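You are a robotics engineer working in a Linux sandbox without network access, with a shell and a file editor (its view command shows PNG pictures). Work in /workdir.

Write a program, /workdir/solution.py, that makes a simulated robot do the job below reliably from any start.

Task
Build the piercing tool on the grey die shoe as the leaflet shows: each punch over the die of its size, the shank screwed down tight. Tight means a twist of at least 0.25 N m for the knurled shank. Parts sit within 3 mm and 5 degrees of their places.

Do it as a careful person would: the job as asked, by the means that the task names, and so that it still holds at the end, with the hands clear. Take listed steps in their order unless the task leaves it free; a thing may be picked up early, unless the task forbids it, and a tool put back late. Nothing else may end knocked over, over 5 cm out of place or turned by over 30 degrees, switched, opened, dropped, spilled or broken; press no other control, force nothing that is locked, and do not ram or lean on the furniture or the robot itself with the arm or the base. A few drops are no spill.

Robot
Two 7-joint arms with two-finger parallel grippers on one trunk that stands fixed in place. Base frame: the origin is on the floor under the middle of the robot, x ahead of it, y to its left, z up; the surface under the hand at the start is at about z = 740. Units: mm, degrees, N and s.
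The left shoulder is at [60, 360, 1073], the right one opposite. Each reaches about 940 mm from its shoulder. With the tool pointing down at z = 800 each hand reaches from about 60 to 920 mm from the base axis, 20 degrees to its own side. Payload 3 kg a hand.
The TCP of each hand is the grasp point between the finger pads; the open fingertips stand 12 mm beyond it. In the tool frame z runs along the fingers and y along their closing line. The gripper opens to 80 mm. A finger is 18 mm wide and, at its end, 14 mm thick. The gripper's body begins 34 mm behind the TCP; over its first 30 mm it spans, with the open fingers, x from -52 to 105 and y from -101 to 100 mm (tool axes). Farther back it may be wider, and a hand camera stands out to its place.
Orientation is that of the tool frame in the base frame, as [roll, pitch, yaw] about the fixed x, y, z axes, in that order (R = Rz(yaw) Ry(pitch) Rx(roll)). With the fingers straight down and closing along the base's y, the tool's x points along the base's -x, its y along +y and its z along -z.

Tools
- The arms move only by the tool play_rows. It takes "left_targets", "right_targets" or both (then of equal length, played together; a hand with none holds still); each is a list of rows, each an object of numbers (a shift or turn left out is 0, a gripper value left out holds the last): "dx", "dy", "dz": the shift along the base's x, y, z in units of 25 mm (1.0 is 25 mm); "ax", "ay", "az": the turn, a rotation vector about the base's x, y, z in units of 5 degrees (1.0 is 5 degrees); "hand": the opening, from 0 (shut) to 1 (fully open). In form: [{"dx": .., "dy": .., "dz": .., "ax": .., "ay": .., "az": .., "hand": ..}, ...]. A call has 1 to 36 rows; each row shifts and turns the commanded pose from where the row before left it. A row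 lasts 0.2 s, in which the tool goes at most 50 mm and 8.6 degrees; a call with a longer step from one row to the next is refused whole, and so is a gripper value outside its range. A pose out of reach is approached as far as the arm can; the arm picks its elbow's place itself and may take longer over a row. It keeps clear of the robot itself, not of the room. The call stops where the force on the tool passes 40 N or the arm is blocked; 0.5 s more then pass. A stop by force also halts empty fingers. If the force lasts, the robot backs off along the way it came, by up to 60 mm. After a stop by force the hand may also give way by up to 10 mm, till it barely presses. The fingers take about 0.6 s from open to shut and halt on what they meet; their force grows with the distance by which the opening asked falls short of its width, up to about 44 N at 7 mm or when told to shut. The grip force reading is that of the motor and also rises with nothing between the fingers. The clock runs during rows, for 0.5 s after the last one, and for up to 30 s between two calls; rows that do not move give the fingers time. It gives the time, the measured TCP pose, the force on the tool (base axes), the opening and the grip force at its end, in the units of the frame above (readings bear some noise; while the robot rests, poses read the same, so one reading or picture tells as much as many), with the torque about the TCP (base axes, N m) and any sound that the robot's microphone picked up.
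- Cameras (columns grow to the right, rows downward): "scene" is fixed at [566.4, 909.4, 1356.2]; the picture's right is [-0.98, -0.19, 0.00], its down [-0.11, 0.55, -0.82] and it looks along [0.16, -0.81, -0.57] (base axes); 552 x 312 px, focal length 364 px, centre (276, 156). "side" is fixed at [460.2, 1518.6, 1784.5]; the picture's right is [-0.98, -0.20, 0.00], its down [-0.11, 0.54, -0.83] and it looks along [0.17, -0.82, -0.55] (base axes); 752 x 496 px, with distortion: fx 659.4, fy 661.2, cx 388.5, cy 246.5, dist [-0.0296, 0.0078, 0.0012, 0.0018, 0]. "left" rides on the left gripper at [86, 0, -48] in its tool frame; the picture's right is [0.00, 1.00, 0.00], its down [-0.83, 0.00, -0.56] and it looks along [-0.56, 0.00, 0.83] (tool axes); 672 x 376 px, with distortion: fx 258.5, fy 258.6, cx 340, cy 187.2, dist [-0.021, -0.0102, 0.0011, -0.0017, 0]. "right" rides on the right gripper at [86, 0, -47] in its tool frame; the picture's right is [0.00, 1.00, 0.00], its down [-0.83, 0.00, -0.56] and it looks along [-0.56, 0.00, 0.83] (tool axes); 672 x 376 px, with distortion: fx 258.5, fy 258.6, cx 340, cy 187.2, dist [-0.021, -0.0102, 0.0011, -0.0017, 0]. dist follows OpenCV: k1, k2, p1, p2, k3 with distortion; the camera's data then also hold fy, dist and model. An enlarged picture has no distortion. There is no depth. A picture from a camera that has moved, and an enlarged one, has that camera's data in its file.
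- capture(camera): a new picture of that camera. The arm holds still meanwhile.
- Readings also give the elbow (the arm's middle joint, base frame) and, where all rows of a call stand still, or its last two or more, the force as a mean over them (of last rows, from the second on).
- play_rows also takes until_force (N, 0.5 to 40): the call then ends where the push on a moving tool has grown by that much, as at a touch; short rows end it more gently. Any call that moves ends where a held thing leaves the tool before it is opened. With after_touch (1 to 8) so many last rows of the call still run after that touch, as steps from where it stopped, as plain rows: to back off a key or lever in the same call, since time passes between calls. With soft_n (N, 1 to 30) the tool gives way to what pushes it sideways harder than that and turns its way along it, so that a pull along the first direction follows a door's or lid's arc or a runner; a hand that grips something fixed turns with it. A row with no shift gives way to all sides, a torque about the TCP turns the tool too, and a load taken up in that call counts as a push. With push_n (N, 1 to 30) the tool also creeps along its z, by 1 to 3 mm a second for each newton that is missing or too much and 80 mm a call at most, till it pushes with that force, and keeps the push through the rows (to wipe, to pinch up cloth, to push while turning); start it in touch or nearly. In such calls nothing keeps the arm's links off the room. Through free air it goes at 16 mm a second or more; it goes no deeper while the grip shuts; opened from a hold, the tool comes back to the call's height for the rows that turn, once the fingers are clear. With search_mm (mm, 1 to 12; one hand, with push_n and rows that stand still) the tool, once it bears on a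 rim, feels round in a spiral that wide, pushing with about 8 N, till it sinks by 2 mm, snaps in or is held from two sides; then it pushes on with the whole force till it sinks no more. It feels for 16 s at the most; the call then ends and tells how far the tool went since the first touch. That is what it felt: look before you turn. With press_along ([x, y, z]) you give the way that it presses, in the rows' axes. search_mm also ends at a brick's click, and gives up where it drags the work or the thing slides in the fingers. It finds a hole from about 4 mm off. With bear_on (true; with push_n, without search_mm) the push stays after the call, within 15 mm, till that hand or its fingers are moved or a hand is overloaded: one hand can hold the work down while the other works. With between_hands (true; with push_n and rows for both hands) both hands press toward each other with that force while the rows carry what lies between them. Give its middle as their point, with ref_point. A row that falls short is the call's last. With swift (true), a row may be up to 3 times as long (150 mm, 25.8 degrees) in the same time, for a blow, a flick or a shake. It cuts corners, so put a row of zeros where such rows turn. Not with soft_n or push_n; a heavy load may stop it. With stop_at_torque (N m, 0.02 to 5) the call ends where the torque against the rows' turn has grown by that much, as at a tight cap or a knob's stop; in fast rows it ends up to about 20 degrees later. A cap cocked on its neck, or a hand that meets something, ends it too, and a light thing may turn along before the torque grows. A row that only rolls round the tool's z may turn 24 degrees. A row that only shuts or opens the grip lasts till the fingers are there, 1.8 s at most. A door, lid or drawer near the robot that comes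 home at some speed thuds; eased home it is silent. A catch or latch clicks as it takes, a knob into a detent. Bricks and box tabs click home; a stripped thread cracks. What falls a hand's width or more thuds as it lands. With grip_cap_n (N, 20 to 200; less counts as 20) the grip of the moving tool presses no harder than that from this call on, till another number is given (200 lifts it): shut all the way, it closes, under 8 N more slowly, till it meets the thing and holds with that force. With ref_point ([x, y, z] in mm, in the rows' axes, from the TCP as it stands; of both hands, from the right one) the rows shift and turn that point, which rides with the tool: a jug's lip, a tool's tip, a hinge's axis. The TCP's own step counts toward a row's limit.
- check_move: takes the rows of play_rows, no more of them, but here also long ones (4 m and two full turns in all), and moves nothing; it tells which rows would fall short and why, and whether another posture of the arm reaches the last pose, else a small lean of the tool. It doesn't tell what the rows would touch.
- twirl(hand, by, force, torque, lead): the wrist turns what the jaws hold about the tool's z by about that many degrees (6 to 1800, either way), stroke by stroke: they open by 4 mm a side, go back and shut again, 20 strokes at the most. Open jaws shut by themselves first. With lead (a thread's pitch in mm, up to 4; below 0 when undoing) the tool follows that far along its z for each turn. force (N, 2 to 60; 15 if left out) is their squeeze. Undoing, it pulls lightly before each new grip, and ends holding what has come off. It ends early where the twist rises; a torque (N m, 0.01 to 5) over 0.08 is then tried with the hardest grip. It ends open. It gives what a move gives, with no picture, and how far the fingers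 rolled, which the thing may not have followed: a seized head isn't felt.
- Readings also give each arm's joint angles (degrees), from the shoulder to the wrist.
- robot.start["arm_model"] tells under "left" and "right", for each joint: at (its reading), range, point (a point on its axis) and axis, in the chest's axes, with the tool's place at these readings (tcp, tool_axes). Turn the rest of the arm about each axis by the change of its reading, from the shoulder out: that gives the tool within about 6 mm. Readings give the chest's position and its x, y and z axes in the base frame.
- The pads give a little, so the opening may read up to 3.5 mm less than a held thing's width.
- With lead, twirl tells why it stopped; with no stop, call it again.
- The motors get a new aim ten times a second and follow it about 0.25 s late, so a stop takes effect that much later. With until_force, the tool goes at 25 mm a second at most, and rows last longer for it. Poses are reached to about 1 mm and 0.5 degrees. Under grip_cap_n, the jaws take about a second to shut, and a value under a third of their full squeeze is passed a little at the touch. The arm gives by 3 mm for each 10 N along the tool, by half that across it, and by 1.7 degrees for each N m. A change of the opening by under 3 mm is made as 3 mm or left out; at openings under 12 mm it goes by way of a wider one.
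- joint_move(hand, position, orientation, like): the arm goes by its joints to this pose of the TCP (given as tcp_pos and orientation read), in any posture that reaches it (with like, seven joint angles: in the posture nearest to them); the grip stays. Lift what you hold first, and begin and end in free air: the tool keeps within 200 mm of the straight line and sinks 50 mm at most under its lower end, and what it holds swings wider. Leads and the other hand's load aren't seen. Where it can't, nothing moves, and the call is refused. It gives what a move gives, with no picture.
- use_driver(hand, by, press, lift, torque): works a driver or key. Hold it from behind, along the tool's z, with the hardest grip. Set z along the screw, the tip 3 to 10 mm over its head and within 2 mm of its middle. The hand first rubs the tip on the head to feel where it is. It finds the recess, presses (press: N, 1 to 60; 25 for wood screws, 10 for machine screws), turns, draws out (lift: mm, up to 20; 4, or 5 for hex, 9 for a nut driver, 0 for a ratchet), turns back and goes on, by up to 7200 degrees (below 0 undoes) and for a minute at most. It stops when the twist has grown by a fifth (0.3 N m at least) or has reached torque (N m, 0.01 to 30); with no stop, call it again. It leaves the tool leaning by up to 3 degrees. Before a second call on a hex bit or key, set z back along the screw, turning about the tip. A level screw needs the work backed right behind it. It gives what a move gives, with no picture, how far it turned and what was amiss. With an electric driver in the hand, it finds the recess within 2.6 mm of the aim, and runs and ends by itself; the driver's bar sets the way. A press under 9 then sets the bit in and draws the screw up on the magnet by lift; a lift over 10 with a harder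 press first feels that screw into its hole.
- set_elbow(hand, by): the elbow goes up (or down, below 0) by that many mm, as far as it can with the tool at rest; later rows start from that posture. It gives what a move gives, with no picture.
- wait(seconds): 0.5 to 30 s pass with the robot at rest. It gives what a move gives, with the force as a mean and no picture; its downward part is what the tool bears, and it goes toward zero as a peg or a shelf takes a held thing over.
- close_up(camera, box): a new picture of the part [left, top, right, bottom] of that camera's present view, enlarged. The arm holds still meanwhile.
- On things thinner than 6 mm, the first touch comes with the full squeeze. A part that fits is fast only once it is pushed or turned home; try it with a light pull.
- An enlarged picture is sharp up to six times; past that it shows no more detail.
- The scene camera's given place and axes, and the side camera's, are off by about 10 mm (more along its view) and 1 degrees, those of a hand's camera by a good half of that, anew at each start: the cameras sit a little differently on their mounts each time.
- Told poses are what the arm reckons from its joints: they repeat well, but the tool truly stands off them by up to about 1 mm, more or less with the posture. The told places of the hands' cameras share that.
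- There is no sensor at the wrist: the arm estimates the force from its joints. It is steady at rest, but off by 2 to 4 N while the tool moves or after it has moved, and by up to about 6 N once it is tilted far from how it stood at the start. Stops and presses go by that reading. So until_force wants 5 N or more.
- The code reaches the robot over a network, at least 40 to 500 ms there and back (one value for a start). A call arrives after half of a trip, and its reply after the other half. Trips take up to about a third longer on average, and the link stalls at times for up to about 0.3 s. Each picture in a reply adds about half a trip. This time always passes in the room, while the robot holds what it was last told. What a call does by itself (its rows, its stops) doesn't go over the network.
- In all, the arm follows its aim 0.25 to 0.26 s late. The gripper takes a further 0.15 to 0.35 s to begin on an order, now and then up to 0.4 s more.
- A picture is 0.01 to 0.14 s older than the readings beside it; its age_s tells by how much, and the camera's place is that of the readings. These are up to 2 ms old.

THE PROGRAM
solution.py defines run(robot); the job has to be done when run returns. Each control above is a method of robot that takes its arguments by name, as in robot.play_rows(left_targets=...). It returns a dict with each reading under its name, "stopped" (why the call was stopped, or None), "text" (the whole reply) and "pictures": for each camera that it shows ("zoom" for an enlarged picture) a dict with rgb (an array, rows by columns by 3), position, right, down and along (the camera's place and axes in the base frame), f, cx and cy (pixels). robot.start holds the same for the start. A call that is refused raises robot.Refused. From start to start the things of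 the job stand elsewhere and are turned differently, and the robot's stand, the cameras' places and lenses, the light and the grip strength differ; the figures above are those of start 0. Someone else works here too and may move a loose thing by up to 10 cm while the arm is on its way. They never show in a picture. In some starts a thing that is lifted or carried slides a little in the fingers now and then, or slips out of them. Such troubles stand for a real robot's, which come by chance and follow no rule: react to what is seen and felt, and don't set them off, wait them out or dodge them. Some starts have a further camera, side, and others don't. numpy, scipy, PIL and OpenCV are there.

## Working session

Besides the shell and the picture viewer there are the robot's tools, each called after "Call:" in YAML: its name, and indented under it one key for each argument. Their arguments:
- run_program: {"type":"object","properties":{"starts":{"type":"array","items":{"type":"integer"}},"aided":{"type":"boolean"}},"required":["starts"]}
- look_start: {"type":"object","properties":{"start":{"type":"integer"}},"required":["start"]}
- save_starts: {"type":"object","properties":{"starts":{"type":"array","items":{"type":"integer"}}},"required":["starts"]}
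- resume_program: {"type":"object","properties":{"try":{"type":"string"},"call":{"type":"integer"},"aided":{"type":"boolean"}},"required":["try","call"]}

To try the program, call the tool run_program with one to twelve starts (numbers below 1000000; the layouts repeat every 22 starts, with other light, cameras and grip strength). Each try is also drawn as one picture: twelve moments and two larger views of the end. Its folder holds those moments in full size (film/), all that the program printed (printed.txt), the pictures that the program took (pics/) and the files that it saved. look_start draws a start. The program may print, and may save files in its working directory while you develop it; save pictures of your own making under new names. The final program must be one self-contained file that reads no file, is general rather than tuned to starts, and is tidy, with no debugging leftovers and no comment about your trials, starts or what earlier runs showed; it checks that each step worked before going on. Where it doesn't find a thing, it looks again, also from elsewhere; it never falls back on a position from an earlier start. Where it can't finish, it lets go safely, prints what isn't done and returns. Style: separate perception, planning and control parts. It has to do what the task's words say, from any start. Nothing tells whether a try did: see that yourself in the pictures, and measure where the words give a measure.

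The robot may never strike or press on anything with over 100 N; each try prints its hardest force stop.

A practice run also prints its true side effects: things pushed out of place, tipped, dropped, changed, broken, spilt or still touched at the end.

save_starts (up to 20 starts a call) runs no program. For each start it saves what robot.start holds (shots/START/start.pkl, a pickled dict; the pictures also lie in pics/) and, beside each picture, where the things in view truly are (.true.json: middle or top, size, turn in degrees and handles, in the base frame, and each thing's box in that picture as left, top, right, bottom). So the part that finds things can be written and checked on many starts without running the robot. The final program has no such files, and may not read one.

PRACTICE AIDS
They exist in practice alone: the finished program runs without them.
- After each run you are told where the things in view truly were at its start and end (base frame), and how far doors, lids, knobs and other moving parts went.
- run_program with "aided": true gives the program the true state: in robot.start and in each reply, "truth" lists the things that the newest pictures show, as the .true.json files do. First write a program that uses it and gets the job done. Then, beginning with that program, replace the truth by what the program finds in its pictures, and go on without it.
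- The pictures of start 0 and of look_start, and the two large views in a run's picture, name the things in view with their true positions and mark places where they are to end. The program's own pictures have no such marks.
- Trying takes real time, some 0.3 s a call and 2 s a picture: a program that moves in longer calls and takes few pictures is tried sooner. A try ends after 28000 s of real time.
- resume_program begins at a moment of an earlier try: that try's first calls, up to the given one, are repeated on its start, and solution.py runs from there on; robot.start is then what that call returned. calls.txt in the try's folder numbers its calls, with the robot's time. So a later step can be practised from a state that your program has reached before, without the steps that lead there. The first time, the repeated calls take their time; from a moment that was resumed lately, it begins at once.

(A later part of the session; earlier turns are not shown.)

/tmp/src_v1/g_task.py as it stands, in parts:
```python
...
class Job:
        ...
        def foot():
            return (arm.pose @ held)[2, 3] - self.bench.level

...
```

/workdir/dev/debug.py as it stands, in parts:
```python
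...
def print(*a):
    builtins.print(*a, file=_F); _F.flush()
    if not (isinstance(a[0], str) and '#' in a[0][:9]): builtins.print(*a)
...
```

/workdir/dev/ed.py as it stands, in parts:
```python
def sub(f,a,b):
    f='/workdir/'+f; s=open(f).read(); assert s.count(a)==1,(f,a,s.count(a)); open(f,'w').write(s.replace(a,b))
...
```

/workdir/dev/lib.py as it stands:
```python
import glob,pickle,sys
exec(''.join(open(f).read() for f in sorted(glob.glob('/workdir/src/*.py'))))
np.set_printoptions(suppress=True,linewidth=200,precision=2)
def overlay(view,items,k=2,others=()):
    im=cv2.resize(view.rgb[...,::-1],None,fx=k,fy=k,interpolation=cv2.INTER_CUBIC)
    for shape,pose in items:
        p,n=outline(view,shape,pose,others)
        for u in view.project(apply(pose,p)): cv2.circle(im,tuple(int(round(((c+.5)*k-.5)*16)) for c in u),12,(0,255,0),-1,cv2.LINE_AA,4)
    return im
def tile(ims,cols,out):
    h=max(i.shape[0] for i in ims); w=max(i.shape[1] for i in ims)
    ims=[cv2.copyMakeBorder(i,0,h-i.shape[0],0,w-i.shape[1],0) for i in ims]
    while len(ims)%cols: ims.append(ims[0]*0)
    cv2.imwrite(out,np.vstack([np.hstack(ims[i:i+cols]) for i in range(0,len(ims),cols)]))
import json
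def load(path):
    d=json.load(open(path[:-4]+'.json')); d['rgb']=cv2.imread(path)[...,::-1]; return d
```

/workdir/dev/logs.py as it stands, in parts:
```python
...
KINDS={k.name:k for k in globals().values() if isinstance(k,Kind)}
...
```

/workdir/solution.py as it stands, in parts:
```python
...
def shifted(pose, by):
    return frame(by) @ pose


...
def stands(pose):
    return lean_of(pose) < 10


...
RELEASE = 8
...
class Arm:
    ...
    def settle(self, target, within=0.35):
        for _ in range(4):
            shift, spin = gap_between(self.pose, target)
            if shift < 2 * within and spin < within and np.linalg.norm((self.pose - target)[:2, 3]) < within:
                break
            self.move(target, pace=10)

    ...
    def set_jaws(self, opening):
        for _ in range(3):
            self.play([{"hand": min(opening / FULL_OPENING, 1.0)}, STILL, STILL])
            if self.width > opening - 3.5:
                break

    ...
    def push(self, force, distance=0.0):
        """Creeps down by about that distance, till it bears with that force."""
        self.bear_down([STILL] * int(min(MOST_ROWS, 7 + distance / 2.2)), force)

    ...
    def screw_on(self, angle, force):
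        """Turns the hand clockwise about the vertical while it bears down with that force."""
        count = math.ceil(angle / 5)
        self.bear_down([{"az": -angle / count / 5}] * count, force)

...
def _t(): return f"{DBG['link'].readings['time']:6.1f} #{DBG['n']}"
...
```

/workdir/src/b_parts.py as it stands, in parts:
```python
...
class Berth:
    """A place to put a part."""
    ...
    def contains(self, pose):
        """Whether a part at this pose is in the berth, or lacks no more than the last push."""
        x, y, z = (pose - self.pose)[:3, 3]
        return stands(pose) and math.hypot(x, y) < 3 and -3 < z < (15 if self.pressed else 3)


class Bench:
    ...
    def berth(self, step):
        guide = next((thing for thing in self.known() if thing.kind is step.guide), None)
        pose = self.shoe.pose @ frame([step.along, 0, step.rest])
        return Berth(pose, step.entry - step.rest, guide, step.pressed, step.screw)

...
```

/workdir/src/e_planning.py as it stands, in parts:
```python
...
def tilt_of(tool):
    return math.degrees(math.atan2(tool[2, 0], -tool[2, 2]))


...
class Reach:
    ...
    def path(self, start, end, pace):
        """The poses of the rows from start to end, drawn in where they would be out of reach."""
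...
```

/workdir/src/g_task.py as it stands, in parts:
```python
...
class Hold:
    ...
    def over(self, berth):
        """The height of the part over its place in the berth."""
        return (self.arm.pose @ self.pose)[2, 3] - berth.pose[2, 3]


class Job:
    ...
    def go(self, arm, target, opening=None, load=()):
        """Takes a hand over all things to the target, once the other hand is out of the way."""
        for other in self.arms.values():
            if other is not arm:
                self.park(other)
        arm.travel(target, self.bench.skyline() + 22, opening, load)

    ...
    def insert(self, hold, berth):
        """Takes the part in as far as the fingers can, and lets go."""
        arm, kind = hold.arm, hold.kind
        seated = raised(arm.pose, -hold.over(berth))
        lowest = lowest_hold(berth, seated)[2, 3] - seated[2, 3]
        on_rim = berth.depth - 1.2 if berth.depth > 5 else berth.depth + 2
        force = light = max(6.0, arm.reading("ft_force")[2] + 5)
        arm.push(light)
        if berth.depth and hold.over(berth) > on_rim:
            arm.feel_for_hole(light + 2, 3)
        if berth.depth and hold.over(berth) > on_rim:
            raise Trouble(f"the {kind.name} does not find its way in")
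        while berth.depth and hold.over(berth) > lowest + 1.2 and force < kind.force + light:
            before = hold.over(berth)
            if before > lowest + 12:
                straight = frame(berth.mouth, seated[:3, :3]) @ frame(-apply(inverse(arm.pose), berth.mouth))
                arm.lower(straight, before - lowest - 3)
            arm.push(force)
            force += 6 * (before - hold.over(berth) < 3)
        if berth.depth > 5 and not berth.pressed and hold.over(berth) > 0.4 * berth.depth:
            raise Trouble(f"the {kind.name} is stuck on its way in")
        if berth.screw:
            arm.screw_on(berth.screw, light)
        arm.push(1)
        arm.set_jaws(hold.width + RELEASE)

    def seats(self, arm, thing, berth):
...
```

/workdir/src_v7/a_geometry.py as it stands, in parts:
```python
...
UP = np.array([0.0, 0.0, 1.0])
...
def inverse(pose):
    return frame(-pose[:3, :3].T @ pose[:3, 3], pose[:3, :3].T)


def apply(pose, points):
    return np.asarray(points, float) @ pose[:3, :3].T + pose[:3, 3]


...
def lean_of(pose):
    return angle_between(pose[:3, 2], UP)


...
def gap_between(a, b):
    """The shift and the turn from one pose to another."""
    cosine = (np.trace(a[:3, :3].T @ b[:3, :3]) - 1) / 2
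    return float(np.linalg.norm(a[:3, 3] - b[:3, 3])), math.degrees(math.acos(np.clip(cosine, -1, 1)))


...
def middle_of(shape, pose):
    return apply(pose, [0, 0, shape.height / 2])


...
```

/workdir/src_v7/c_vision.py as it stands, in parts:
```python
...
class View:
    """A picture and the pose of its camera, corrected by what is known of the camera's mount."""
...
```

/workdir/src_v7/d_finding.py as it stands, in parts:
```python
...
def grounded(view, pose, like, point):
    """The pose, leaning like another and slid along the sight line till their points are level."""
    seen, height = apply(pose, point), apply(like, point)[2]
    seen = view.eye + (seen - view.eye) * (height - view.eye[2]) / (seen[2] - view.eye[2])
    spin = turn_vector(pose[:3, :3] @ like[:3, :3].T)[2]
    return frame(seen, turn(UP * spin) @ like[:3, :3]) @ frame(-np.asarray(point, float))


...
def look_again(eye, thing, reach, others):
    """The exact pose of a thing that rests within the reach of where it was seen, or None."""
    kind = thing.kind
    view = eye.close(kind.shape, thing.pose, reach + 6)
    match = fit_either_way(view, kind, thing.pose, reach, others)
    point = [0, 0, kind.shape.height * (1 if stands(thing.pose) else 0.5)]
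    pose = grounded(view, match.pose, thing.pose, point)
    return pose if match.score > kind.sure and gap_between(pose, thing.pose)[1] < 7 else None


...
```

```bash
cd /workdir; n=$(grep -n "guide pillar does not sit" runs/067_start12/log.txt | tail -1 | cut -d: -f1); sed -n "$((n-22)),$((n+75))p" runs/067_start12/log.txt | cut -c1-165
```

```text
 408.4 #224   fit guide pillar 0.66 n149 [789.38  79.49 746.77] d[ 0.07 -0.26  0.74] y-90.0 l0.2 err[-0.75 -0.55  0.77] tilt0
 408.4 #224 SEATS 3 True
 408.4 #224 PLAN guide pillar right cost 10 twist -170 tilt 8 at [ 821.52 -157.34  824.03] w16 lean 0 
 412.9 #225   travel l [ 678.7  519.7 1000.6] h14 t-0.2 r-0.1 F[ 1.4 -0.6  0. ] w51.5 [ -7  20  -8 103   3  57  -2]
 419.4 #226   travel r [ 821.2 -158.   857.9] h-175 t8.1 r-0.3 F[ 0.8  0.5 -0.5] w30.4 [  -5   59   32   67  -34   54 -155]
 419.4 #227   fit guide pillar 0.78 n150 [ 819.94 -160.43  745.3 ] d[-1.59 -3.09  1.26] y-90.0 l0.1 err[ 0.03 -0.4   1.3 ] tilt0
 420.8 #228   settle r [ 819.4 -160.5  858.9] h-175 t7.9 r0.2 F[ 0.5  0.1 -0.8] w30.4 off [ 0.55  0.01 -0.27]
 425.2 #231   settle r [ 818.7 -160.7  823.7] h-175 t7.9 r0.2 F[ 1.1 -0.7 -0.5] w30.4 off [-0.15 -0.19 -0.33]
 427.7 #232   grip r [ 818.4 -160.3  823.6] h-175 t8.5 r-0.3 F[ 0.9  0.5 -0.7] w15.9 23.0 M [0.19 0.19 0.12]
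 427.7 #233   fit guide pillar 0.67 n128 [ 819.79 -160.78  745.09] d[ 0.93 -0.26  1.06] y-90.0 l0.4 err[-0.31 -0.11  1.09] tilt1
 427.7 #233   took r [ 818.4 -160.3  823.6] h-175 t8.5 r-0.3 F[ 0.9  0.5 -0.7] w15.9 grip 23.0 held [-12.19   1.57  78.43]
 433.2 #235   travel r [790.3 -19.1 865.5] h-160 t8.1 r-0.3 F[ 0.  -0.8 -1.2] w15.9 [   7   64   33   58  -35   58 -161]
 433.2 #236   held guide pillar 0.71 n167 [791.9  -19.09 786.46] d[2.25 1.45 0.21] y-74.7 l1.3 err[-0.97 -0.68  0.44] tilt1
 433.2 #237   guide die shoe 0.60 n371 [790.51  29.98 740.52] d[1.14 0.23 0.48] y-90.1 l0.6
 438.4 #241   settle r [789.7 -19.2 846.9] h-160 t6.5 r0.2 F[-0.5 -0.2 -1.1] w15.9 off [-0.33 -0.01 -0.81]
 440.5 #242   push 6 r [790.3 -19.5 835.7] h-160 t6.9 r-0.2 F[ 0.1 -0.1  0.2] w15.9
 442.6 #243   push 6 r [789.9 -19.3 825.5] h-159 t6.9 r-0.2 F[-0.5 -0.4  2.1] w15.9
 444.6 #244   push 1 r [789.9 -19.4 825.5] h-159 t6.9 r-0.2 F[ 0.1 -0.4  0. ] w15.9
Trying again to fit the guide pillar: practice.
 449.8 #247   travel r [789.4 -20.2 856.2] h-160 t8.1 r-0.0 F[-0.3  0.1  0.1] w23.9 [   7   64   32   59  -35   57 -161]
 452.9 #250   fit guide pillar 0.77 n149 [790.48 -20.28 747.3 ] d[ 1.04 -0.03  1.27] y-89.9 l0.0 err[ 0.46 -0.25  1.3 ] tilt0
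 452.9 #250 SEATS 2 True
Trying again to fit the guide pillar: the guide pillar does not sit in its place.
 457.9 #251   travel r [785.7 -27.1 905.2] h55 t-0.3 r0.1 F[-0.5 -0.3 -1.6] w79.9 [ 18  63  14  44 -12  73 -27]
 461.4 #253   travel r [766.1  -4.2 900.8] h-35 t-11.8 r-0.2 F[-0.1  0.4 -1.1] w79.9 [31 54 -4 62 -9 59 69]
 461.4 #254   in hole [0.88 3.42 0.13]
 461.4 #254   hole guide pillar 0.74 n150 [790.71 -16.28 747.44] d[1.27 3.97 1.41] y-89.9 l1.4 err[0.08 2.78 1.42] tilt0
 461.4 #254   hole guide pillar 0.63 n150 [791.92 -17.94 747.07] d[2.48 2.31 1.03] y-89.9 l0.4 err[1.63 2.03 1.06] tilt0
 461.4 #254 RECOVER guide pillar 0.00 [790.21 -17.02 790.03] b-101 l0 err[ 0.21  2.98 -1.97] tilt0
 461.4 #254 PLAN guide pillar right cost 10 twist -170 tilt 8 at [790.21 -17.02 824.03] w16 lean 0 
 469.6 #255   travel r [790.4 -17.4 859.2] h-165 t8.0 r-0.2 F[ 0.4 -0.7 -0.6] w29.9 [   8   64   31   57  -34   58 -157]
 469.6 #256   fit guide pillar 0.76 n148 [789.69 -20.57 746.9 ] d[-0.53 -3.55  2.87] y-119.1 l0.1 err[-0.28 -0.51  0.9 ] tilt0
 474.2 #260   settle r [786.9 -20.7 858.7] h-165 t7.9 r-0.2 F[-0.1 -0.1 -1. ] w29.9 off [-0.03  0.61 -0.47]
 480.8 #265   settle r [787.2 -21.1 824. ] h-165 t7.9 r-0.2 F[-0.2 -0.7 -0.9] w29.9 off [ 0.27  0.21 -0.03]
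 483.9 #266   grip r [787.3 -21.1 824. ] h-165 t7.9 r-0.2 F[-0.4 -0.1 -0.9] w15.9 23.4 M [0.26 0.03 0.1 ]
 483.9 #267   fit guide pillar 0.68 n127 [789.37 -20.78 746.88] d[2.44 0.52 2.85] y-119.0 l0.8 err[-0.47 -0.37  0.87] tilt1
 483.9 #267   took r [787.3 -21.1 824. ] h-165 t7.9 r-0.2 F[-0.4 -0.1 -0.9] w15.9 grip 23.4 held [-14.     1.6   78.78]
 488.6 #269   travel r [791.8 -18.4 866.7] h-160 t8.0 r-0.2 F[-0.2  0.9 -1.9] w15.9 [   7   64   33   57  -35   59 -162]
 488.6 #270   held guide pillar 0.55 n162 [794.2  -18.08 787.14] d[4.68 2.79 0.51] y-114.3 l3.7 err[-3.49 -1.29 -1.96] tilt1
 488.6 #271   guide die shoe 0.61 n364 [790.46  29.72 740.21] d[ 1.08 -0.02  0.17] y-90.0 l0.6
 492.7 #274   settle r [792.8 -18.9 847.6] h-160 t4.3 r0.1 F[ 0.2 -0.3 -1.9] w15.9 off [ 0.23 -0.08 -0.36]
 494.9 #275   push 6 r [792.5 -18.8 835.5] h-160 t4.3 r0.1 F[-0.2 -0.6  0.3] w15.9
 496.9 #276   push 6 r [792.3 -18.7 835.4] h-160 t4.4 r0.2 F[ 1.  -1.1  4.2] w15.9
 499.0 #277   push 12 r [792.3 -18.5 835.2] h-160 t4.4 r0.2 F[-1.2 -2.1 10.3] w15.9
Aiming again: the guide pillar is stuck on its way in.
 503.2 #279   travel r [789.5 -20.1 863.6] h-159 t4.0 r-0.1 F[-0.4  0.7 -1.3] w15.9 [   9   67   32   50  -33   66 -165]
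 503.2 #280   held guide pillar 0.55 n172 [786.5  -21.7  784.34] d[-0.02 -0.43  0.21] y-113.3 l0.5 err[-3.15 -1.47 -1.66] tilt4
 503.2 #281   guide rack 0.83 n177 [ 819.91 -236.05  739.57] d[-0.75 -3.9  -0.46] y-90.0 l0.0
 508.3 #285   settle r [789.3 -24.1 846.3] h-159 t4.7 r-0.2 F[-0.4  0.5 -3. ] w15.9 off [ 0.57 -0.54  0.53]
 510.3 #286   push 6 r [790.  -23.9 844. ] h-159 t4.6 r-0.2 F[ 0.4 -1.2  5.3] w15.9
 510.3 #287   ! ['the right tool went since the first touch: [-1.6, 2.3, -2.6]']
 527.2 #287   FEEL r [788.2 -21.7 841.5] h-159 t4.4 r-0.3 F[-0.8 -0.5  7.9] w15.7 None
 527.2 #288   ! ["stopped in row 5 (right hand): the force on the tool changed by as much as was asked; the commanded pose now lies on the row's line, as far along a
 529.0 #288   lower r [788.2 -21.8 841.2] h-159 t4.8 r0.1 F[ 1.8 -0.4  0.2] w15.7
 531.0 #289   push 6 r [788.  -22.3 841.1] h-159 t4.8 r0.0 F[ 0.3 -0.4  4.3] w15.7
 531.0 #290   ! ["stopped in row 5 (right hand): the force on the tool changed by as much as was asked; the commanded pose now lies on the row's line, as far along a
 532.6 #290   lower r [788.7 -23.1 841. ] h-159 t4.7 r-0.3 F[ 0.4 -0.3 -0.3] w15.7
 534.7 #291   push 12 r [789.1 -22.1 841. ] h-159 t4.6 r-0.0 F[-0.3 -0.4 10.5] w15.7
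Aiming again: the guide pillar is stuck on its way in.
 535.9 #293   ! ["stopped in row 3 (right hand): the force on the tool changed by as much as was asked; the commanded pose now lies on the row's line, as far along a
 537.1 #293   lower r [788.5 -23.2 840.8] h-159 t4.6 r-0.1 F[ 0.8 -0.1 -0.4] w15.7
Trying again to fit the guide pillar: the right arm fell short by 7 mm and 0 degrees.
 544.2 #296   travel r [786.3 -30.3 901.6] h85 t0.0 r0.4 F[ 0.2 -0.7 -1.1] w80.0 [ 17  64  16  43 -15  74 -56]
 548.6 #298   travel r [780.2 -15.7 904.1] h-35 t0.2 r0.0 F[ 0.  -0.8 -1.2] w80.0 [25 63  0 44  0 74 61]
 548.6 #299   in hole None
 548.6 #299   hole guide pillar 0.19 n150 [789.32 -21.04 745.82] d[2.39 0.26 1.79] y-119.1 l2.1 err[  -2.33 -101.07   -0.21] tilt0
 548.6 #299   hole guide pillar 0.02 n145 [786.61 -21.72 744.  ] d[-0.32 -0.42 -0.03] y-119.1 l0.4 err[  -3.66 -101.89   -2.  ] tilt0
 550.9 #300   travel r [ 676.7  -23.1 1000.2] h0 t-0.1 r0.0 F[ 0.7 -0.1 -1.7] w80.0 [22 31  9 85 -5 64 31]
 550.9 #303   lead ['0.55 [906.53 -35.26 747.46] b-180 l91', '0.55 [906.52 -35.26 747.47] b0 l89']
 550.9 #303   lead guide pillar 0.55 n0 [952.52 -35.25 748.05] d[0. 0. 0.] y1.3 l90.7 err[ 1.53  2.74 -0.54] tilt90
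 550.9 #304   lead ['0.09 [800.1  -30.72 798.95] b-4 l23', '0.07 [799.66 -28.03 791.55] b-22 l23']
 550.9 #304   lead guide pillar 0.09 n0 [782.36 -29.6  756.53] d[0. 0. 0.] y-111.7 l22.7 err[  10.1  -110.72    6.95] tilt0
 550.9 #305   lead ['0.13 [819.47 -34.53 810.16] b49 l1', '0.11 [812.02 -34.43 809.98] b85 l1']
 550.9 #305   lead guide pillar 0.13 n0 [819.   -35.06 764.17] d[0. 0. 0.] y-0.0 l0.9 err[-85.53   3.47  62.16] tilt90
 550.9 #306   lead ['0.10 [807.71 -33.63 790.02] b82 l2', '0.07 [801.9  -29.78 789.76] b-121 l1']
 550.9 #306   lead guide pillar 0.10 n0 [807.52 -35.12 744.04] d[0. 0. 0.] y-119.1 l1.9 err[-97.29   4.37  42.02] tilt90
 562.6 #307   travel r [859.8 -53.3 824.7] h-159 t38.0 r-0.4 F[ 0.1 -1.7  0.8] w80.0 [   3   69   25   64  -52   17 -150]
 562.6 #308   follow apart 32 0.28 [903.59 -35.53 747.91] b-179 l93 
 562.6 #308   follow guide pillar 0.28 n0 [949.5  -34.97 750.7 ] d[-3.02  0.28  2.65] y0.8 l93.5 err[-1.41  2.47 -0.09] tilt90
 571.8 #309   travel r [ 569.7  -22.6 1040.3] h0 t-0.1 r0.3 F[ 0.7 -0.6 -1.4] w80.0 [ 25  12   9 107  -2  60  35]
 571.8 #312   lead ['0.64 [905.86 -35.01 747.44] b0 l90', '0.46 [918.08 -35.01 747.48] b-0 l91']
 571.8 #312   lead guide pillar 0.64 n0 [859.86 -35.01 747.08] d[0. 0. 0.] y0.2 l89.5 err[ 0.86  2.99 -0.56] tilt90
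 571.8 #313   lead ['0.11 [802.34 -32.19 791.47] b1 l23', '0.07 [802.03 -31.7  800.48] b-36 l17']
 571.8 #313   lead guide pillar 0.11 n0 [784.37 -32.43 749.13] d[0. 0. 0.] y-108.4 l23.0 err[-102.66    5.81   43.47] tilt90
 571.8 #314   lead ['0.23 [820.54 -31.22 810.11] b69 l0', '0.17 [808.25 -30.9  809.99] b91 l4']
 571.8 #314   lead guide pillar 0.23 n0 [820.43 -31.49 764.11] d[0. 0. 0.] y0.0 l0.4 err[-84.46   6.78  62.11] tilt90
 571.8 #315   lead ['0.11 [803.86 -32.97 790.25] b74 l1', '0.10 [795.7  -33.12 789.8 ] b99 l1']
 571.8 #315   lead guide pillar 0.11 n0 [803.62 -33.83 744.26] d[0. 0. 0.] y-119.1 l1.1 err[-101.14    5.03   42.25] tilt90
 583.5 #316   travel r [857.5 -53.3 825.5] h-159 t38.2 r-0.1 F[-0.3 -0.5  0.2] w80.0 [   3   69   25   64  -53   16 -149]
 583.5 #317   follow apart 34 0.35 [909.27 -35.22 744.67] b-180 l91 
 583.5 #317   follow guide pillar 0.35 n0 [955.26 -35.09 745.48] d[95.4  -0.08 -1.6 ] y2.5 l91.0 err[ 4.27  2.78 -3.33] tilt90
 583.5 #317 RECOVER guide pillar 0.00 [909.27 -35.22 748.03] b-180 l90 err[4.27 2.78 0.03] tilt90
Trying again to fit the guide pillar: no hand can take the guide pillar.
 593.4 #318   travel r [ 701.2  -34.5 1001.2] h-0 t-0.2 r0.0 F[ 0.3  0.2 -0.1] w80.0 [20 34  9 80 -5 66 30]
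 593.4 #321   lead ['0.54 [906.07 -35.53 747.66] b0 l89', '0.51 [903.06 -35.56 748.09] b0 l86']
 593.4 #321   lead guide pillar 0.54 n0 [860.07 -35.55 747.11] d[0. 0. 0.] y0.1 l89.3 err[ 1.07  2.47 -0.34] tilt90
 593.4 #322   lead ['0.58 [905.96 -35.55 747.77] b-180 l91', '0.51 [903.14 -35.56 748.07] b-180 l94']
 593.4 #322   lead guide pillar 0.58 n0 [951.95 -35.53 748.27] d[0. 0. 0.] y0.0 l90.6 err[ 0.96  2.45 -0.23] tilt90
```

```bash
cd /workdir; grep -n "def fit_held" -A22 src/d_finding.py; grep -n "LONGEST_SLIDE =" src/*; sed -n '/^def doubt_of/,$p' src/c_vision.py | head -130; ls dev | xargs
```

```text
101:def fit_held(view, kind, held):
102-    """Fits a part between the jaws, where it may have slid down or swung about their line."""
103-    shape, across, pose = kind.shape, view.tool[:3, 1], view.tool @ held
104-    axes = np.stack([np.cross(across, UP), across, UP], 1)
105-    lever = apply(pose, [0, 0, shape.height / 2]) - view.tool[:3, 3]
106-    doubt = doubt_of([0.3, 0.5, 2.5], [0.4, 1, 0.3], axes, lever)
107-    unmoved, *slid = (refine([view], shape, raised(pose, -drop), doubt) for drop in range(0, LONGEST_SLIDE + 1, 2))
108-    match = best_of(slid) if best_of(slid).score > unmoved.score + 0.03 else unmoved
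109-    if match.score > kind.sure:
110-        return match
111-    poses = [view.tool @ frame(rotation=turn([0, swing, 0])) @ held for swing in range(-20, 21, 4)]
112-    shifts = grid((axes[:, 0], 6, 1.0), (UP, 12, 1.0))
113-    return locate(view, shape, poses, shifts, doubt_of([1, 0.5, 3], [0.5, 4, 0.5], axes, lever), keep=4)
114-
115-
116-def grounded(view, pose, like, point):
117-    """The pose, leaning like another and slid along the sight line till their points are level."""
118-    seen, height = apply(pose, point), apply(like, point)[2]
119-    seen = view.eye + (seen - view.eye) * (height - view.eye[2]) / (seen[2] - view.eye[2])
120-    spin = turn_vector(pose[:3, :3] @ like[:3, :3].T)[2]
121-    return frame(seen, turn(UP * spin) @ like[:3, :3]) @ frame(-np.asarray(point, float))
122-
123-
src/d_finding.py:8:LONGEST_SLIDE = 20
def doubt_of(shift, spin, axes=np.eye(3), lever=(0, 0, 0)):
    """A covariance from the doubts in shift (mm) and turn (degrees) along the given axes.

    lever leads from the point that it turns about to the shape's middle.
    """
    both = np.kron(np.eye(2), axes)
    both[:3, 3:] = np.radians(np.cross(axes.T, lever)).T
    return both @ np.diag(np.r_[shift, spin].astype(float) ** 2) @ both.T


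def best_of(matches):
    return max(matches, key=lambda match: match.score)


def locate(view, shape, poses, shifts, doubt, others=(), keep=3):
    """The best match of the shape near the given poses."""
    matches = [refine([view], shape, rough.pose, doubt, others)
               for rough in sweep([view], shape, poses, shifts, others, keep)]
    return best_of(matches + [Match(poses[0], 0.0, 0, doubt)])


ba0.py ba1.py base.py build.sh check.sh col.py col2.py d_left.npy d_right.npy debug.py drop.sh drops.py ed.py exp.sh exp_head.py geo0.pkl lib.py logs.py mounts0.pkl proto_base.py sheet.py t1.py t10.py t11.py t12.py t13.py t14.py t15.py t2.py t3.py t30.py t4.py t5.py t6.py t7.py t8.py t9.py topview.py v10.py x_drop.py x_go1.py x_go2.py
```

```bash
cd /workdir; cat dev/logs.py | head -30; cat > dev/t31.py <<'E'
exec(open('/workdir/dev/lib.py').read())
import os
rows=[]
for d in sorted(glob.glob('/workdir/runs/0[2-9]*')):
    if not os.path.exists(d+'/log.pkl'): continue
    try: L=pickle.load(open(d+'/log.pkl','rb'))
    except Exception: continue
    def tru(e):
        ts=[t for t in e['truth'] or [] if all(k in t['name'] for k in e['kind'].split()[-3:])]
        if not ts: return None
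        t=min(ts,key=lambda t:np.linalg.norm(e['pose'][:3,3]-t['centre']))
        return t if np.linalg.norm(e['pose'][:3,3]-t['centre'])<60 else None
    for a,b in zip(L,L[1:]):
        if b['tag']=='held' and a['tag']=='fit' and a['kind']==b['kind'] and b.get('truth'):
            ta,tb=tru(a),tru(b)
            if ta is None or tb is None or 'tool' not in b['view']: continue
            Ta,Tb=a['view']['tool'],b['view']['tool']
            dd=np.array(tb['centre'])-apply(Tb@inverse(Ta),ta['centre'])
            ax=np.stack([np.cross(Tb[:3,1],UP),Tb[:3,1],UP],1)
            rows.append((os.path.basename(d),b['n'],b['kind'],dd@ax,ta['tilt'],tb['tilt'],b['score'],tilt_of(Tb)))
print(len(rows))
for r in rows:
    if r[4]<10 and (abs(r[3][0])>1.8 or abs(r[3][2])>2.5): print(r[0],r[1],r[2],r[3].round(1),r[4],r[5],f'{r[6]:.2f} t{r[7]:.0f}')
E
python3 dev/t31.py
```

```text
exec(open('/workdir/dev/lib.py').read())
import hashlib, os
def bodies(spec):
    return [Body([globals()[n](**d) for n,d in sol], pose) for pose,sol in spec]
KINDS={k.name:k for k in globals().values() if isinstance(k,Kind)}
def load_log(run):
    run=glob.glob(f'/workdir/runs/{run}*')[0]
    cache=run+'/md5.pkl'
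    if os.path.exists(cache): md=pickle.load(open(cache,'rb'))
    else:
        md={hashlib.md5(np.ascontiguousarray(cv2.imread(f)[...,::-1]).tobytes()).hexdigest():f for f in glob.glob(run+'/pics/*.png')}
        pickle.dump(md,open(cache,'wb'))
    L=pickle.load(open(run+'/log.pkl','rb'))
    for e in L: e['file']=md.get(e['md5'])
    return L
def view_of(e):
    v=View.__new__(View); v.__dict__.update(e['view']); v.screens=bodies(e['view']['screens']); v._slopes={}; v._heeded=1.0
    v.rgb=np.ascontiguousarray(cv2.imread(e['file'])[...,::-1]); return v
620
025_start9 215 stripper plate [-0.5 -0.3 -3.5] 0 2 0.64 t0
029_start16 387 shank [ 0.8 -1.4 -5.9] 0 0 0.54 t17
033_start0 338 top plate [ 0.6  0.2 -5.3] 0 1 0.58 t0
033_start1 333 large punch [ 0.2  0.2 -3.4] 0 0 0.70 t28
033_start4 296 guide pillar [  1.   -0.5 -11.8] 0 0 0.72 t43
034_start1 377 large punch [-0.3  0.3 -2.6] 0 0 0.69 t29
034_start7 110 large die button [-0.6  0.5 -3.1] 0 1 0.48 t0
054_start9 255 stripper plate [-0.3  0.6 -3.8] 0 2 0.61 t0
054_start9 424 large punch [ 0.1  0.4 -2.7] 1 1 0.66 t28
061_start8 125 small die button [-0.3  0.  -3.4] 0 0 0.55 t-0
061_start8 381 top plate [-0.1 -0.6 -6.8] 0 0 0.59 t0
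067_start12 200 guide pillar [  0.1  -0.5 -13.6] 0 1 0.77 t22
067_start226 335 die spring [-0.   0.1 -4.3] 0 0 0.57 t0
067_start3 110 large die button [ 0.1  0.5 -3. ] 0 1 0.62 t-0
```

```bash
cd /workdir; cat > dev/t32.py <<'E'
exec(open('/workdir/dev/logs.py').read())
import collections
S=collections.defaultdict(list); U=collections.defaultdict(list)
for d in sorted(glob.glob('/workdir/runs/0[3-9]*')):
    if not os.path.exists(d+'/log.pkl'): continue
    try: L=pickle.load(open(d+'/log.pkl','rb'))
    except Exception: continue
    def tru(e):
        ts=[t for t in e['truth'] or [] if all(k in t['name'] for k in e['kind'].split()[-3:])]
        if not ts: return None
        t=min(ts,key=lambda t:np.linalg.norm(e['pose'][:3,3]-t['centre']))
        return t if np.linalg.norm(e['pose'][:3,3]-t['centre'])<60 else None
    for a,b in zip(L,L[1:]):
        if b['tag']=='held' and a['tag']=='fit' and a['kind']==b['kind'] and lean_of(a['pose'])<10:
            k=KINDS[b['kind']]; Tb=b['view']['tool']; Ta=a['view']['tool']
            ax=lambda T:np.stack([np.cross(T[:3,1],UP),T[:3,1],UP],1)
            U[k.name].append((np.linalg.norm((b['pose']-b['rough'])[:2,3]),gap_between(b['pose'],b['rough'])[1],os.path.basename(d),b['n']))
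            ta,tb=tru(a),tru(b)
            if ta is None or tb is None: continue
            S[k.name].append([((middle_of(k.shape,a['pose'])-ta['centre'])@ax(Ta))[0],((middle_of(k.shape,b['rough'])-tb['centre'])@ax(Tb))[0],((middle_of(k.shape,b['pose'])-tb['centre'])@ax(Tb))[0]])
for k,v in S.items():
    v=np.array(v); print(k,len(v),'raw/grounded/held x: mean',v.mean(0),'sd',v.std(0),'max',abs(v).max(0))
for k,v in U.items():
    s=np.array([x[0] for x in v]); print(k,len(v),np.percentile(s,[50,90,99]),[(round(x[0],1),round(x[1],1),x[2],x[3]) for x in sorted(v)[-3:]])
E
python3 dev/t32.py | sed 's/np.float64//g'
```

```text
die spring 63 raw/grounded/held x: mean [-0.29  0.28  0.07] sd [0.65 0.86 0.68] max [3.03 1.75 1.5 ]
large die button 40 raw/grounded/held x: mean [-0.74  0.43  0.06] sd [0.68 0.61 0.57] max [2.16 1.56 1.12]
small die button 39 raw/grounded/held x: mean [-0.92  0.4   0.05] sd [0.58 0.61 0.56] max [2.01 1.64 1.16]
guide pillar 68 raw/grounded/held x: mean [-0.12  0.5   0.08] sd [0.46 0.97 0.68] max [1.27 6.19 3.72]
stripper plate 32 raw/grounded/held x: mean [-0.69  0.63  0.14] sd [0.58 0.88 0.79] max [1.95 1.99 1.69]
top plate 26 raw/grounded/held x: mean [-0.48  0.61 -0.38] sd [0.48 0.82 0.54] max [1.48 2.37 1.48]
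large punch 24 raw/grounded/held x: mean [0.4  0.58 0.38] sd [0.81 1.06 0.61] max [2.87 3.64 1.28]
small punch 26 raw/grounded/held x: mean [0.32 0.5  0.36] sd [0.36 0.5  0.45] max [0.93 1.5  1.36]
shank 20 raw/grounded/held x: mean [-0.47  0.2  -0.26] sd [0.48 0.82 0.61] max [1.2  1.51 1.53]
die spring 176 [0.31 0.71 0.93] [((0.9), 1.0, '053_start80', 253), ((1.0), 0.6, '063_start39', 262), ((1.0), 1.0, '047_start74', 322)]
large die button 98 [0.48 0.64 0.74] [((0.7), 0.6, '034_start1', 97), ((0.7), 0.8, '063_start39', 101), ((0.9), 1.6, '067_start3', 110)]
small die button 97 [0.42 0.58 0.69] [((0.7), 1.2, '045_start57', 131), ((0.7), 1.2, '067_start3', 159), ((0.7), 1.3, '045_start62', 121)]
guide pillar 182 [0.58 1.12 2.34] [((2.3), 1.3, '067_start12', 200), ((2.7), 1.7, '067_start12', 236), ((5.4), 3.6, '067_start12', 270)]
stripper plate 89 [0.4  0.7  0.92] [((0.9), 0.3, '045_start61', 221), ((0.9), 0.6, '034_start0', 309), ((0.9), 2.5, '053_start79', 206)]
top plate 84 [0.84 1.39 1.89] [((1.8), 0.1, '034_start6', 320), ((1.9), 0.4, '053_start79', 375), ((1.9), 0.2, '047_start72', 294)]
large punch 80 [0.61 0.98 2.47] [((1.8), 1.5, '061_start11', 336), ((2.1), 1.4, '061_start8', 481), ((3.8), 2.4, '034_start5', 349)]
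small punch 81 [0.6  1.09 1.39] [((1.3), 1.1, '063_start144', 341), ((1.4), 1.0, '053_start82', 325), ((1.5), 1.0, '035_start49', 380)]
shank 76 [0.71 0.97 1.22] [((1.2), 0.3, '063_start144', 373), ((1.2), 0.6, '047_start72', 376), ((1.4), 0.5, '063_start20', 357)]
```

```bash
cd /workdir; cat > dev/t33.py <<'E'
exec(open('/workdir/dev/logs.py').read())
import collections,types
S=collections.defaultdict(list)
for d in sorted(glob.glob('/workdir/runs/0[3-9]*')):
    if not os.path.exists(d+'/log.pkl'): continue
    try: L=pickle.load(open(d+'/log.pkl','rb'))
    except Exception: continue
    def tru(e):
        ts=[t for t in e['truth'] or [] if all(k in t['name'] for k in e['kind'].split()[-3:])]
        if not ts: return None
        t=min(ts,key=lambda t:np.linalg.norm(e['pose'][:3,3]-t['centre']))
        return t if np.linalg.norm(e['pose'][:3,3]-t['centre'])<60 else None
    for z,a,b in zip(L,L[1:],L[2:]):
        if b['tag']=='held' and a['tag']==z['tag']=='fit' and a['kind']==b['kind']==z['kind'] and lean_of(a['pose'])<10:
            k=KINDS[b['kind']]
            if not k.shape.round: continue
            for tag,e in (('pre',z),('post',a)):
                t=tru(e)
                if t is None: continue
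                T=e['view']['tool']; x=np.cross(T[:3,1],UP); v=View.__new__(View); v.__dict__.update(e['view'])
                P=[e['pose']]+[grounded(v,e['pose'],e['rough'],[0,0,h]) for h in (k.shape.height,min(k.shape.height,32),min(k.shape.height,16),0)]
                S[k.name,tag].append([(middle_of(k.shape,p)-t['centre'])@x for p in P])
for k,v in sorted(S.items()):
    v=np.array(v); print(k,len(v),'rms',np.sqrt((v**2).mean(0)),'max',abs(v).max(0))
E
python3 dev/t33.py
```

```text
('die spring', 'post') 63 rms [0.72 0.81 0.81 0.71 0.67] max [3.03 1.64 1.64 1.88 2.07]
('die spring', 'pre') 60 rms [0.77 0.73 0.73 0.7  0.68] max [1.98 1.7  1.7  1.64 1.56]
('guide pillar', 'post') 68 rms [0.48 1.05 0.65 0.62 0.6 ] max [1.27 5.72 2.67 2.39 2.17]
('guide pillar', 'pre') 68 rms [0.37 0.64 0.5  0.49 0.5 ] max [1.19 3.3  2.08 1.92 1.79]
('large die button', 'post') 40 rms [1.01 0.82 0.82 0.82 0.66] max [2.16 1.69 1.69 1.69 1.83]
('large die button', 'pre') 40 rms [0.8  0.59 0.59 0.59 0.57] max [1.67 1.44 1.44 1.44 1.27]
('large punch', 'post') 24 rms [0.91 1.18 1.13 1.12 1.12] max [2.87 3.57 3.35 3.28 3.22]
('large punch', 'pre') 24 rms [0.73 1.01 0.98 0.98 0.99] max [2.24 3.1  2.88 2.8  2.74]
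('shank', 'post') 20 rms [0.67 0.63 0.5  0.46 0.47] max [1.2  1.16 0.94 0.78 0.73]
('shank', 'pre') 20 rms [0.61 0.39 0.35 0.37 0.41] max [0.97 0.96 0.92 0.89 0.87]
('small die button', 'post') 39 rms [1.08 0.72 0.72 0.72 0.57] max [2.01 1.41 1.41 1.41 1.39]
('small die button', 'pre') 36 rms [0.9  0.65 0.65 0.65 0.62] max [2.33 1.81 1.81 1.81 1.92]
('small punch', 'post') 26 rms [0.48 0.62 0.6  0.59 0.59] max [0.93 1.4  1.26 1.22 1.2 ]
('small punch', 'pre') 26 rms [0.47 0.48 0.5  0.5  0.51] max [0.86 0.87 0.86 0.86 0.87]
```

```bash
cd /workdir; python3 - <<'E'
exec(open('/workdir/dev/ed.py').read())
sub('src/d_finding.py','''    point = [0, 0, kind.shape.height * (1 if stands(thing.pose) else 0.5)]
''','''    point = [0, 0, 0 if stands(thing.pose) else kind.shape.height / 2]
''')
sub('src/b_parts.py','math.hypot(x, y) < 3 and','math.hypot(x, y) < 6 and')
sub('src/g_task.py','''        """Takes the part in as far as the fingers can, and lets go."""
        arm, kind = hold.arm, hold.kind
''','''        """Works the part in, eases the push off in any case, and lets go if the part is in."""
        try:
            self.work_in(hold, berth)
        finally:
            hold.arm.push(1)
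        hold.arm.set_jaws(hold.width + RELEASE)

    def work_in(self, hold, berth):
        """Takes the part in as far as the fingers can."""
        arm, kind = hold.arm, hold.kind
''')
sub('src/g_task.py','''            arm.screw_on(berth.screw, light)
        arm.push(1)
        arm.set_jaws(hold.width + RELEASE)
''','''            arm.screw_on(berth.screw, light)
''')
sub('src/g_task.py','hold.over(berth) > 0.4 * berth.depth:','hold.over(berth) > max(12, 0.4 * berth.depth):')
E
dev/build.sh d; cat >> solution.py <<'E'
_seats, _work, _count = Job.seats, Job.work_in, {}
def _flaky(job, arm, thing, berth):
    k = _count[id(thing)] = _count.get(id(thing), 0) + 1
    r = _seats(job, arm, thing, berth)
    print(_t(), 'SEATS', k, r)
    return r and k > 1
def _astray(job, hold, berth):
    k = _count[hold.thing, 1] = _count.get((hold.thing, 1), 0) + 1
    if k == 1 and not berth.screw:
        hold.arm.settle(shifted(hold.arm.pose, np.array([-8.0, 0, 0])))
    _work(job, hold, berth)
Job.seats, Job.work_in = _flaky, _astray
E
awk 'length>120' src/*.py
```

```text
2215 solution.py
imports ok
```

Call:
run_program:
  starts: [226,12,3,5]
  aided: true

```text
start 226: the program ran to its end; ended at 1553 s after 719 calls; force stops 0; side effects: pt punch0 on the floor; picture: runs/068_start226/film.png
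truly, at the start (base frame, mm): stripper plate middle [670.0, 391.0, 747.0], turned -71.0 degrees; top plate middle [771.0, 313.0, 748.0], turned -90.0 degrees; guide pillar middle [820.0, -60.0, 790.0], turned -90.0 degrees; small die button middle [663.0, -88.0, 748.0], turned -124.0 degrees; blue die spring middle [845.0, 270.0, 756.0], turned -54.0 degrees; small punch middle [820.0, -160.0, 777.0], turned -90.0 degrees; guide pillar middle [820.0, -110.0, 790.0], turned -90.0 degrees; large die button middle [770.0, -109.0, 748.0], turned -116.0 degrees; blue die spring middle [840.0, 454.0, 756.0], turned -72.0 degrees; large punch middle [820.0, -210.0, 777.0], turned -90.0 degrees; knurled shank middle [700.0, -180.0, 772.0], turned -90.0 degrees
truly, at the end (base frame, mm): stripper plate middle [790.0, 130.0, 773.0], turned -90.0 degrees; top plate middle [790.0, 129.0, 820.0], turned -90.0 degrees; guide pillar middle [790.0, 180.0, 792.0], turned -73.0 degrees; small die button middle [790.0, 145.0, 758.0], turned -107.0 degrees; blue die spring middle [790.0, 180.0, 796.0], turned -81.0 degrees; small punch middle [524.0, 328.0, 5.0], turned -69.0 degrees; guide pillar middle [790.0, 80.0, 792.0], turned -86.0 degrees; large die button middle [790.0, 115.0, 758.0], turned -95.0 degrees; blue die spring middle [790.0, 80.0, 796.0], turned -97.0 degrees; large punch middle [790.0, 114.0, 804.0], turned -75.0 degrees; knurled shank middle [700.0, -180.0, 772.0], turned -90.0 degrees
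Aiming again: the large die button does not find its way in.
Trying again to fit the large die button: the large die button does not sit in its place.
Aiming again: the small die button does not find its way in.
Trying again to fit the small die button: the small die button does not sit in its place.
Aiming again: the guide pillar does not find its way in.
Trying again to fit the guide pillar: the guide pillar does not sit in its place.
Aiming again: the guide pillar does not find its way in.
Trying again to fit the guide pillar: the guide pillar does not sit in its place.
Aiming again: the stripper plate does not find its way in.
Trying again to fit the stripper plate: the stripper plate does not sit in its place.
Aiming again: the die spring does not find its way in.
Trying again to fit the die spring: the die spring does not sit in its place.
Aiming again: the die spring does not find its way in.
Trying again to fit the die spring: the die spring does not sit in its place.
Aiming again: the top plate does not find its way in.
Trying again to fit the top plate: the top plate does not sit in its place.
Aiming again: the large punch does not find its way in.
Trying again to fit the large punch: the large punch does not sit in its place.
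Trying again to fit the small punch: the small punch does not sit in its place.
Trying again to fit the small punch: the right arm was stopped: stopped in row 23 (right hand): the held thing left the tool; the commanded pose is now the measured one.
Trying again to fit the small punch: no hand can take the small punch.
Trying again to fit the small punch: no hand can take the small punch.
Trying again to fit the small punch: no hand can take the small punch.
Trying again to fit the small punch: no hand can take the small punch.
Trying again to fit the small punch: no hand can take the small punch.
Trying again to fit the small punch: no hand can take the small punch.
Trying again to fit the small punch: no hand can take the small punch.
Stopped: no hand can take the small punch. Not done: fit the small punch, fit the shank, tighten the shank.

start 12: the program ran to its end; ended at 659 s after 460 calls; force stops 0; side effects: none; picture: runs/068_start12/film.png
truly, at the start (base frame, mm): stripper plate middle [648.0, 279.0, 747.0], turned -79.0 degrees; top plate middle [754.0, 204.0, 748.0], turned -77.0 degrees; guide pillar middle [820.0, -160.0, 790.0], turned -90.0 degrees; small die button middle [635.0, -10.0, 748.0], turned -123.0 degrees; blue die spring middle [843.0, 183.0, 756.0], turned -64.0 degrees; small punch middle [820.0, -260.0, 777.0], turned -90.0 degrees; guide pillar middle [820.0, -210.0, 790.0], turned -90.0 degrees; large die button middle [644.0, -57.0, 748.0], turned -110.0 degrees; blue die spring middle [921.0, 219.0, 756.0], turned -70.0 degrees; large punch middle [820.0, -310.0, 777.0], turned -90.0 degrees; knurled shank middle [700.0, -280.0, 772.0], turned -90.0 degrees
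truly, at the end (base frame, mm): stripper plate middle [648.0, 279.0, 747.0], turned -79.0 degrees; top plate middle [754.0, 204.0, 748.0], turned -77.0 degrees; guide pillar middle [820.0, -160.0, 790.0], turned -90.0 degrees; small die button middle [635.0, -10.0, 748.0], turned -123.0 degrees; blue die spring middle [843.0, 183.0, 756.0], turned -64.0 degrees; small punch middle [820.0, -260.0, 777.0], turned -90.0 degrees; guide pillar middle [820.0, -210.0, 790.0], turned -90.0 degrees; large die button middle [772.0, 11.0, 774.0], turned -97.0 degrees; blue die spring middle [921.0, 219.0, 756.0], turned -70.0 degrees; large punch middle [820.0, -310.0, 777.0], turned -90.0 degrees; knurled shank middle [700.0, -280.0, 772.0], turned -90.0 degrees
Trying again to fit the large die button: the large die button does not sit in its place.
Trying again to fit the large die button: the large die button is nowhere to be seen.
Trying again to fit the large die button: the large die button is nowhere to be seen.
Trying again to fit the large die button: the large die button is nowhere to be seen.
Trying again to fit the large die button: the large die button is nowhere to be seen.
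Trying again to fit the large die button: the large die button is nowhere to be seen.
Trying again to fit the large die button: the large die button is nowhere to be seen.
Trying again to fit the large die button: the large die button is nowhere to be seen.
Trying again to fit the large die button: the large die button is nowhere to be seen.
Stopped: the large die button is nowhere to be seen. Not done: fit the large die button, fit the small die button, fit the guide pillar, fit the guide pillar, fit the stripper plate, fit the die spring, fit the die spring, fit the top plate, fit the large punch, fit the small punch, fit the shank, tighten the shank.

start 3: the program ran to its end; ended at 801 s after 458 calls; force stops 0; side effects: none; picture: runs/068_start3/film.png
truly, at the start (base frame, mm): stripper plate middle [617.0, 345.0, 747.0], turned -68.0 degrees; top plate middle [729.0, 333.0, 748.0], turned -112.0 degrees; guide pillar middle [820.0, -60.0, 790.0], turned -90.0 degrees; small die button middle [721.0, 54.0, 748.0], turned -84.0 degrees; blue die spring middle [865.0, 316.0, 756.0], turned -56.0 degrees; small punch middle [820.0, -160.0, 777.0], turned -90.0 degrees; guide pillar middle [820.0, -110.0, 790.0], turned -90.0 degrees; large die button middle [698.0, -16.0, 748.0], turned -90.0 degrees; blue die spring middle [824.0, 434.0, 756.0], turned -64.0 degrees; large punch middle [820.0, -210.0, 777.0], turned -90.0 degrees; knurled shank middle [700.0, -180.0, 772.0], turned -90.0 degrees
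truly, at the end (base frame, mm): stripper plate middle [617.0, 345.0, 747.0], turned -68.0 degrees; top plate middle [729.0, 333.0, 748.0], turned -112.0 degrees; guide pillar middle [820.0, -60.0, 790.0], turned -90.0 degrees; small die button middle [721.0, 54.0, 748.0], turned -84.0 degrees; blue die spring middle [865.0, 316.0, 756.0], turned -56.0 degrees; small punch middle [820.0, -160.0, 777.0], turned -90.0 degrees; guide pillar middle [820.0, -110.0, 790.0], turned -90.0 degrees; large die button middle [790.0, 115.0, 771.0], turned -106.0 degrees; blue die spring middle [824.0, 434.0, 756.0], turned -64.0 degrees; large punch middle [820.0, -210.0, 777.0], turned -90.0 degrees; knurled shank middle [700.0, -180.0, 772.0], turned -90.0 degrees
Trying again to fit the large die button: the large die button does not sit in its place.
Trying again to fit the large die button: the large die button is nowhere to be seen.
Trying again to fit the large die button: the large die button is nowhere to be seen.
Trying again to fit the large die button: the large die button is nowhere to be seen.
Trying again to fit the large die button: the large die button is nowhere to be seen.
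Trying again to fit the large die button: the large die button is nowhere to be seen.
Trying again to fit the large die button: the large die button is nowhere to be seen.
Trying again to fit the large die button: the large die button is nowhere to be seen.
Trying again to fit the large die button: the large die button is nowhere to be seen.
Stopped: the large die button is nowhere to be seen. Not done: fit the large die button, fit the small die button, fit the guide pillar, fit the guide pillar, fit the stripper plate, fit the die spring, fit the die spring, fit the top plate, fit the large punch, fit the small punch, fit the shank, tighten the shank.

start 5: the program ran to its end; ended at 1769 s after 803 calls; force stops 0; side effects: none; picture: runs/068_start5/film.png
truly, at the start (base frame, mm): stripper plate middle [675.0, 410.0, 747.0], turned -80.0 degrees; top plate middle [702.0, 250.0, 748.0], turned -57.0 degrees; guide pillar middle [820.0, -60.0, 790.0], turned -90.0 degrees; small die button middle [613.0, -23.0, 748.0], turned -102.0 degrees; blue die spring middle [827.0, 318.0, 756.0], turned -75.0 degrees; small punch middle [820.0, -160.0, 777.0], turned -90.0 degrees; guide pillar middle [820.0, -110.0, 790.0], turned -90.0 degrees; large die button middle [585.0, 22.0, 748.0], turned -96.0 degrees; blue die spring middle [750.0, 441.0, 756.0], turned -112.0 degrees; large punch middle [820.0, -210.0, 777.0], turned -90.0 degrees; knurled shank middle [700.0, -180.0, 772.0], turned -90.0 degrees
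truly, at the end (base frame, mm): stripper plate middle [790.0, 130.0, 773.0], turned -90.0 degrees; top plate middle [790.0, 131.0, 820.0], turned -90.0 degrees; guide pillar middle [790.0, 180.0, 792.0], turned -80.0 degrees; blue die spring middle [790.0, 180.0, 796.0], turned -114.0 degrees; small punch middle [863.0, 194.0, 745.0], turned -49.0 degrees; guide pillar middle [790.0, 80.0, 792.0], turned -87.0 degrees; blue die spring middle [790.0, 80.0, 796.0], turned -146.0 degrees; large punch middle [790.0, 115.0, 804.0], turned -33.0 degrees; knurled shank middle [700.0, -180.0, 772.0], turned -90.0 degrees
Aiming again: the large die button does not find its way in.
Trying again to fit the large die button: the large die button does not sit in its place.
Aiming again: the small die button does not find its way in.
Trying again to fit the small die button: the small die button does not sit in its place.
Aiming again: the guide pillar does not find its way in.
Trying again to fit the guide pillar: the guide pillar does not sit in its place.
Aiming again: the guide pillar does not find its way in.
Trying again to fit the guide pillar: the guide pillar does not sit in its place.
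Aiming again: the stripper plate does not find its way in.
Trying again to fit the stripper plate: the stripper plate does not sit in its place.
Aiming again: the die spring does not find its way in.
Trying again to fit the die spring: the die spring does not sit in its place.
Trying again to fit the die spring: the die spring does not sit in its place.
Trying again to fit the top plate: the top plate does not sit in its place.
Trying again to fit the large punch: the large punch does not sit in its place.
Trying again to fit the small punch: the small punch does not sit in its place.
Trying again to fit the small punch: the left arm fell short by 20 mm and 3 degrees.
Trying again to fit the small punch: the left arm fell short by 19 mm and 3 degrees.
Trying again to fit the small punch: no hand can take the small punch.
Trying again to fit the small punch: no hand can take the small punch.
Trying again to fit the small punch: no hand can take the small punch.
Trying again to fit the small punch: no hand can take the small punch.
Trying again to fit the small punch: no hand can take the small punch.
Trying again to fit the small punch: no hand can take the small punch.
Stopped: no hand can take the small punch. Not done: fit the small punch, fit the shank, tighten the shank.
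```

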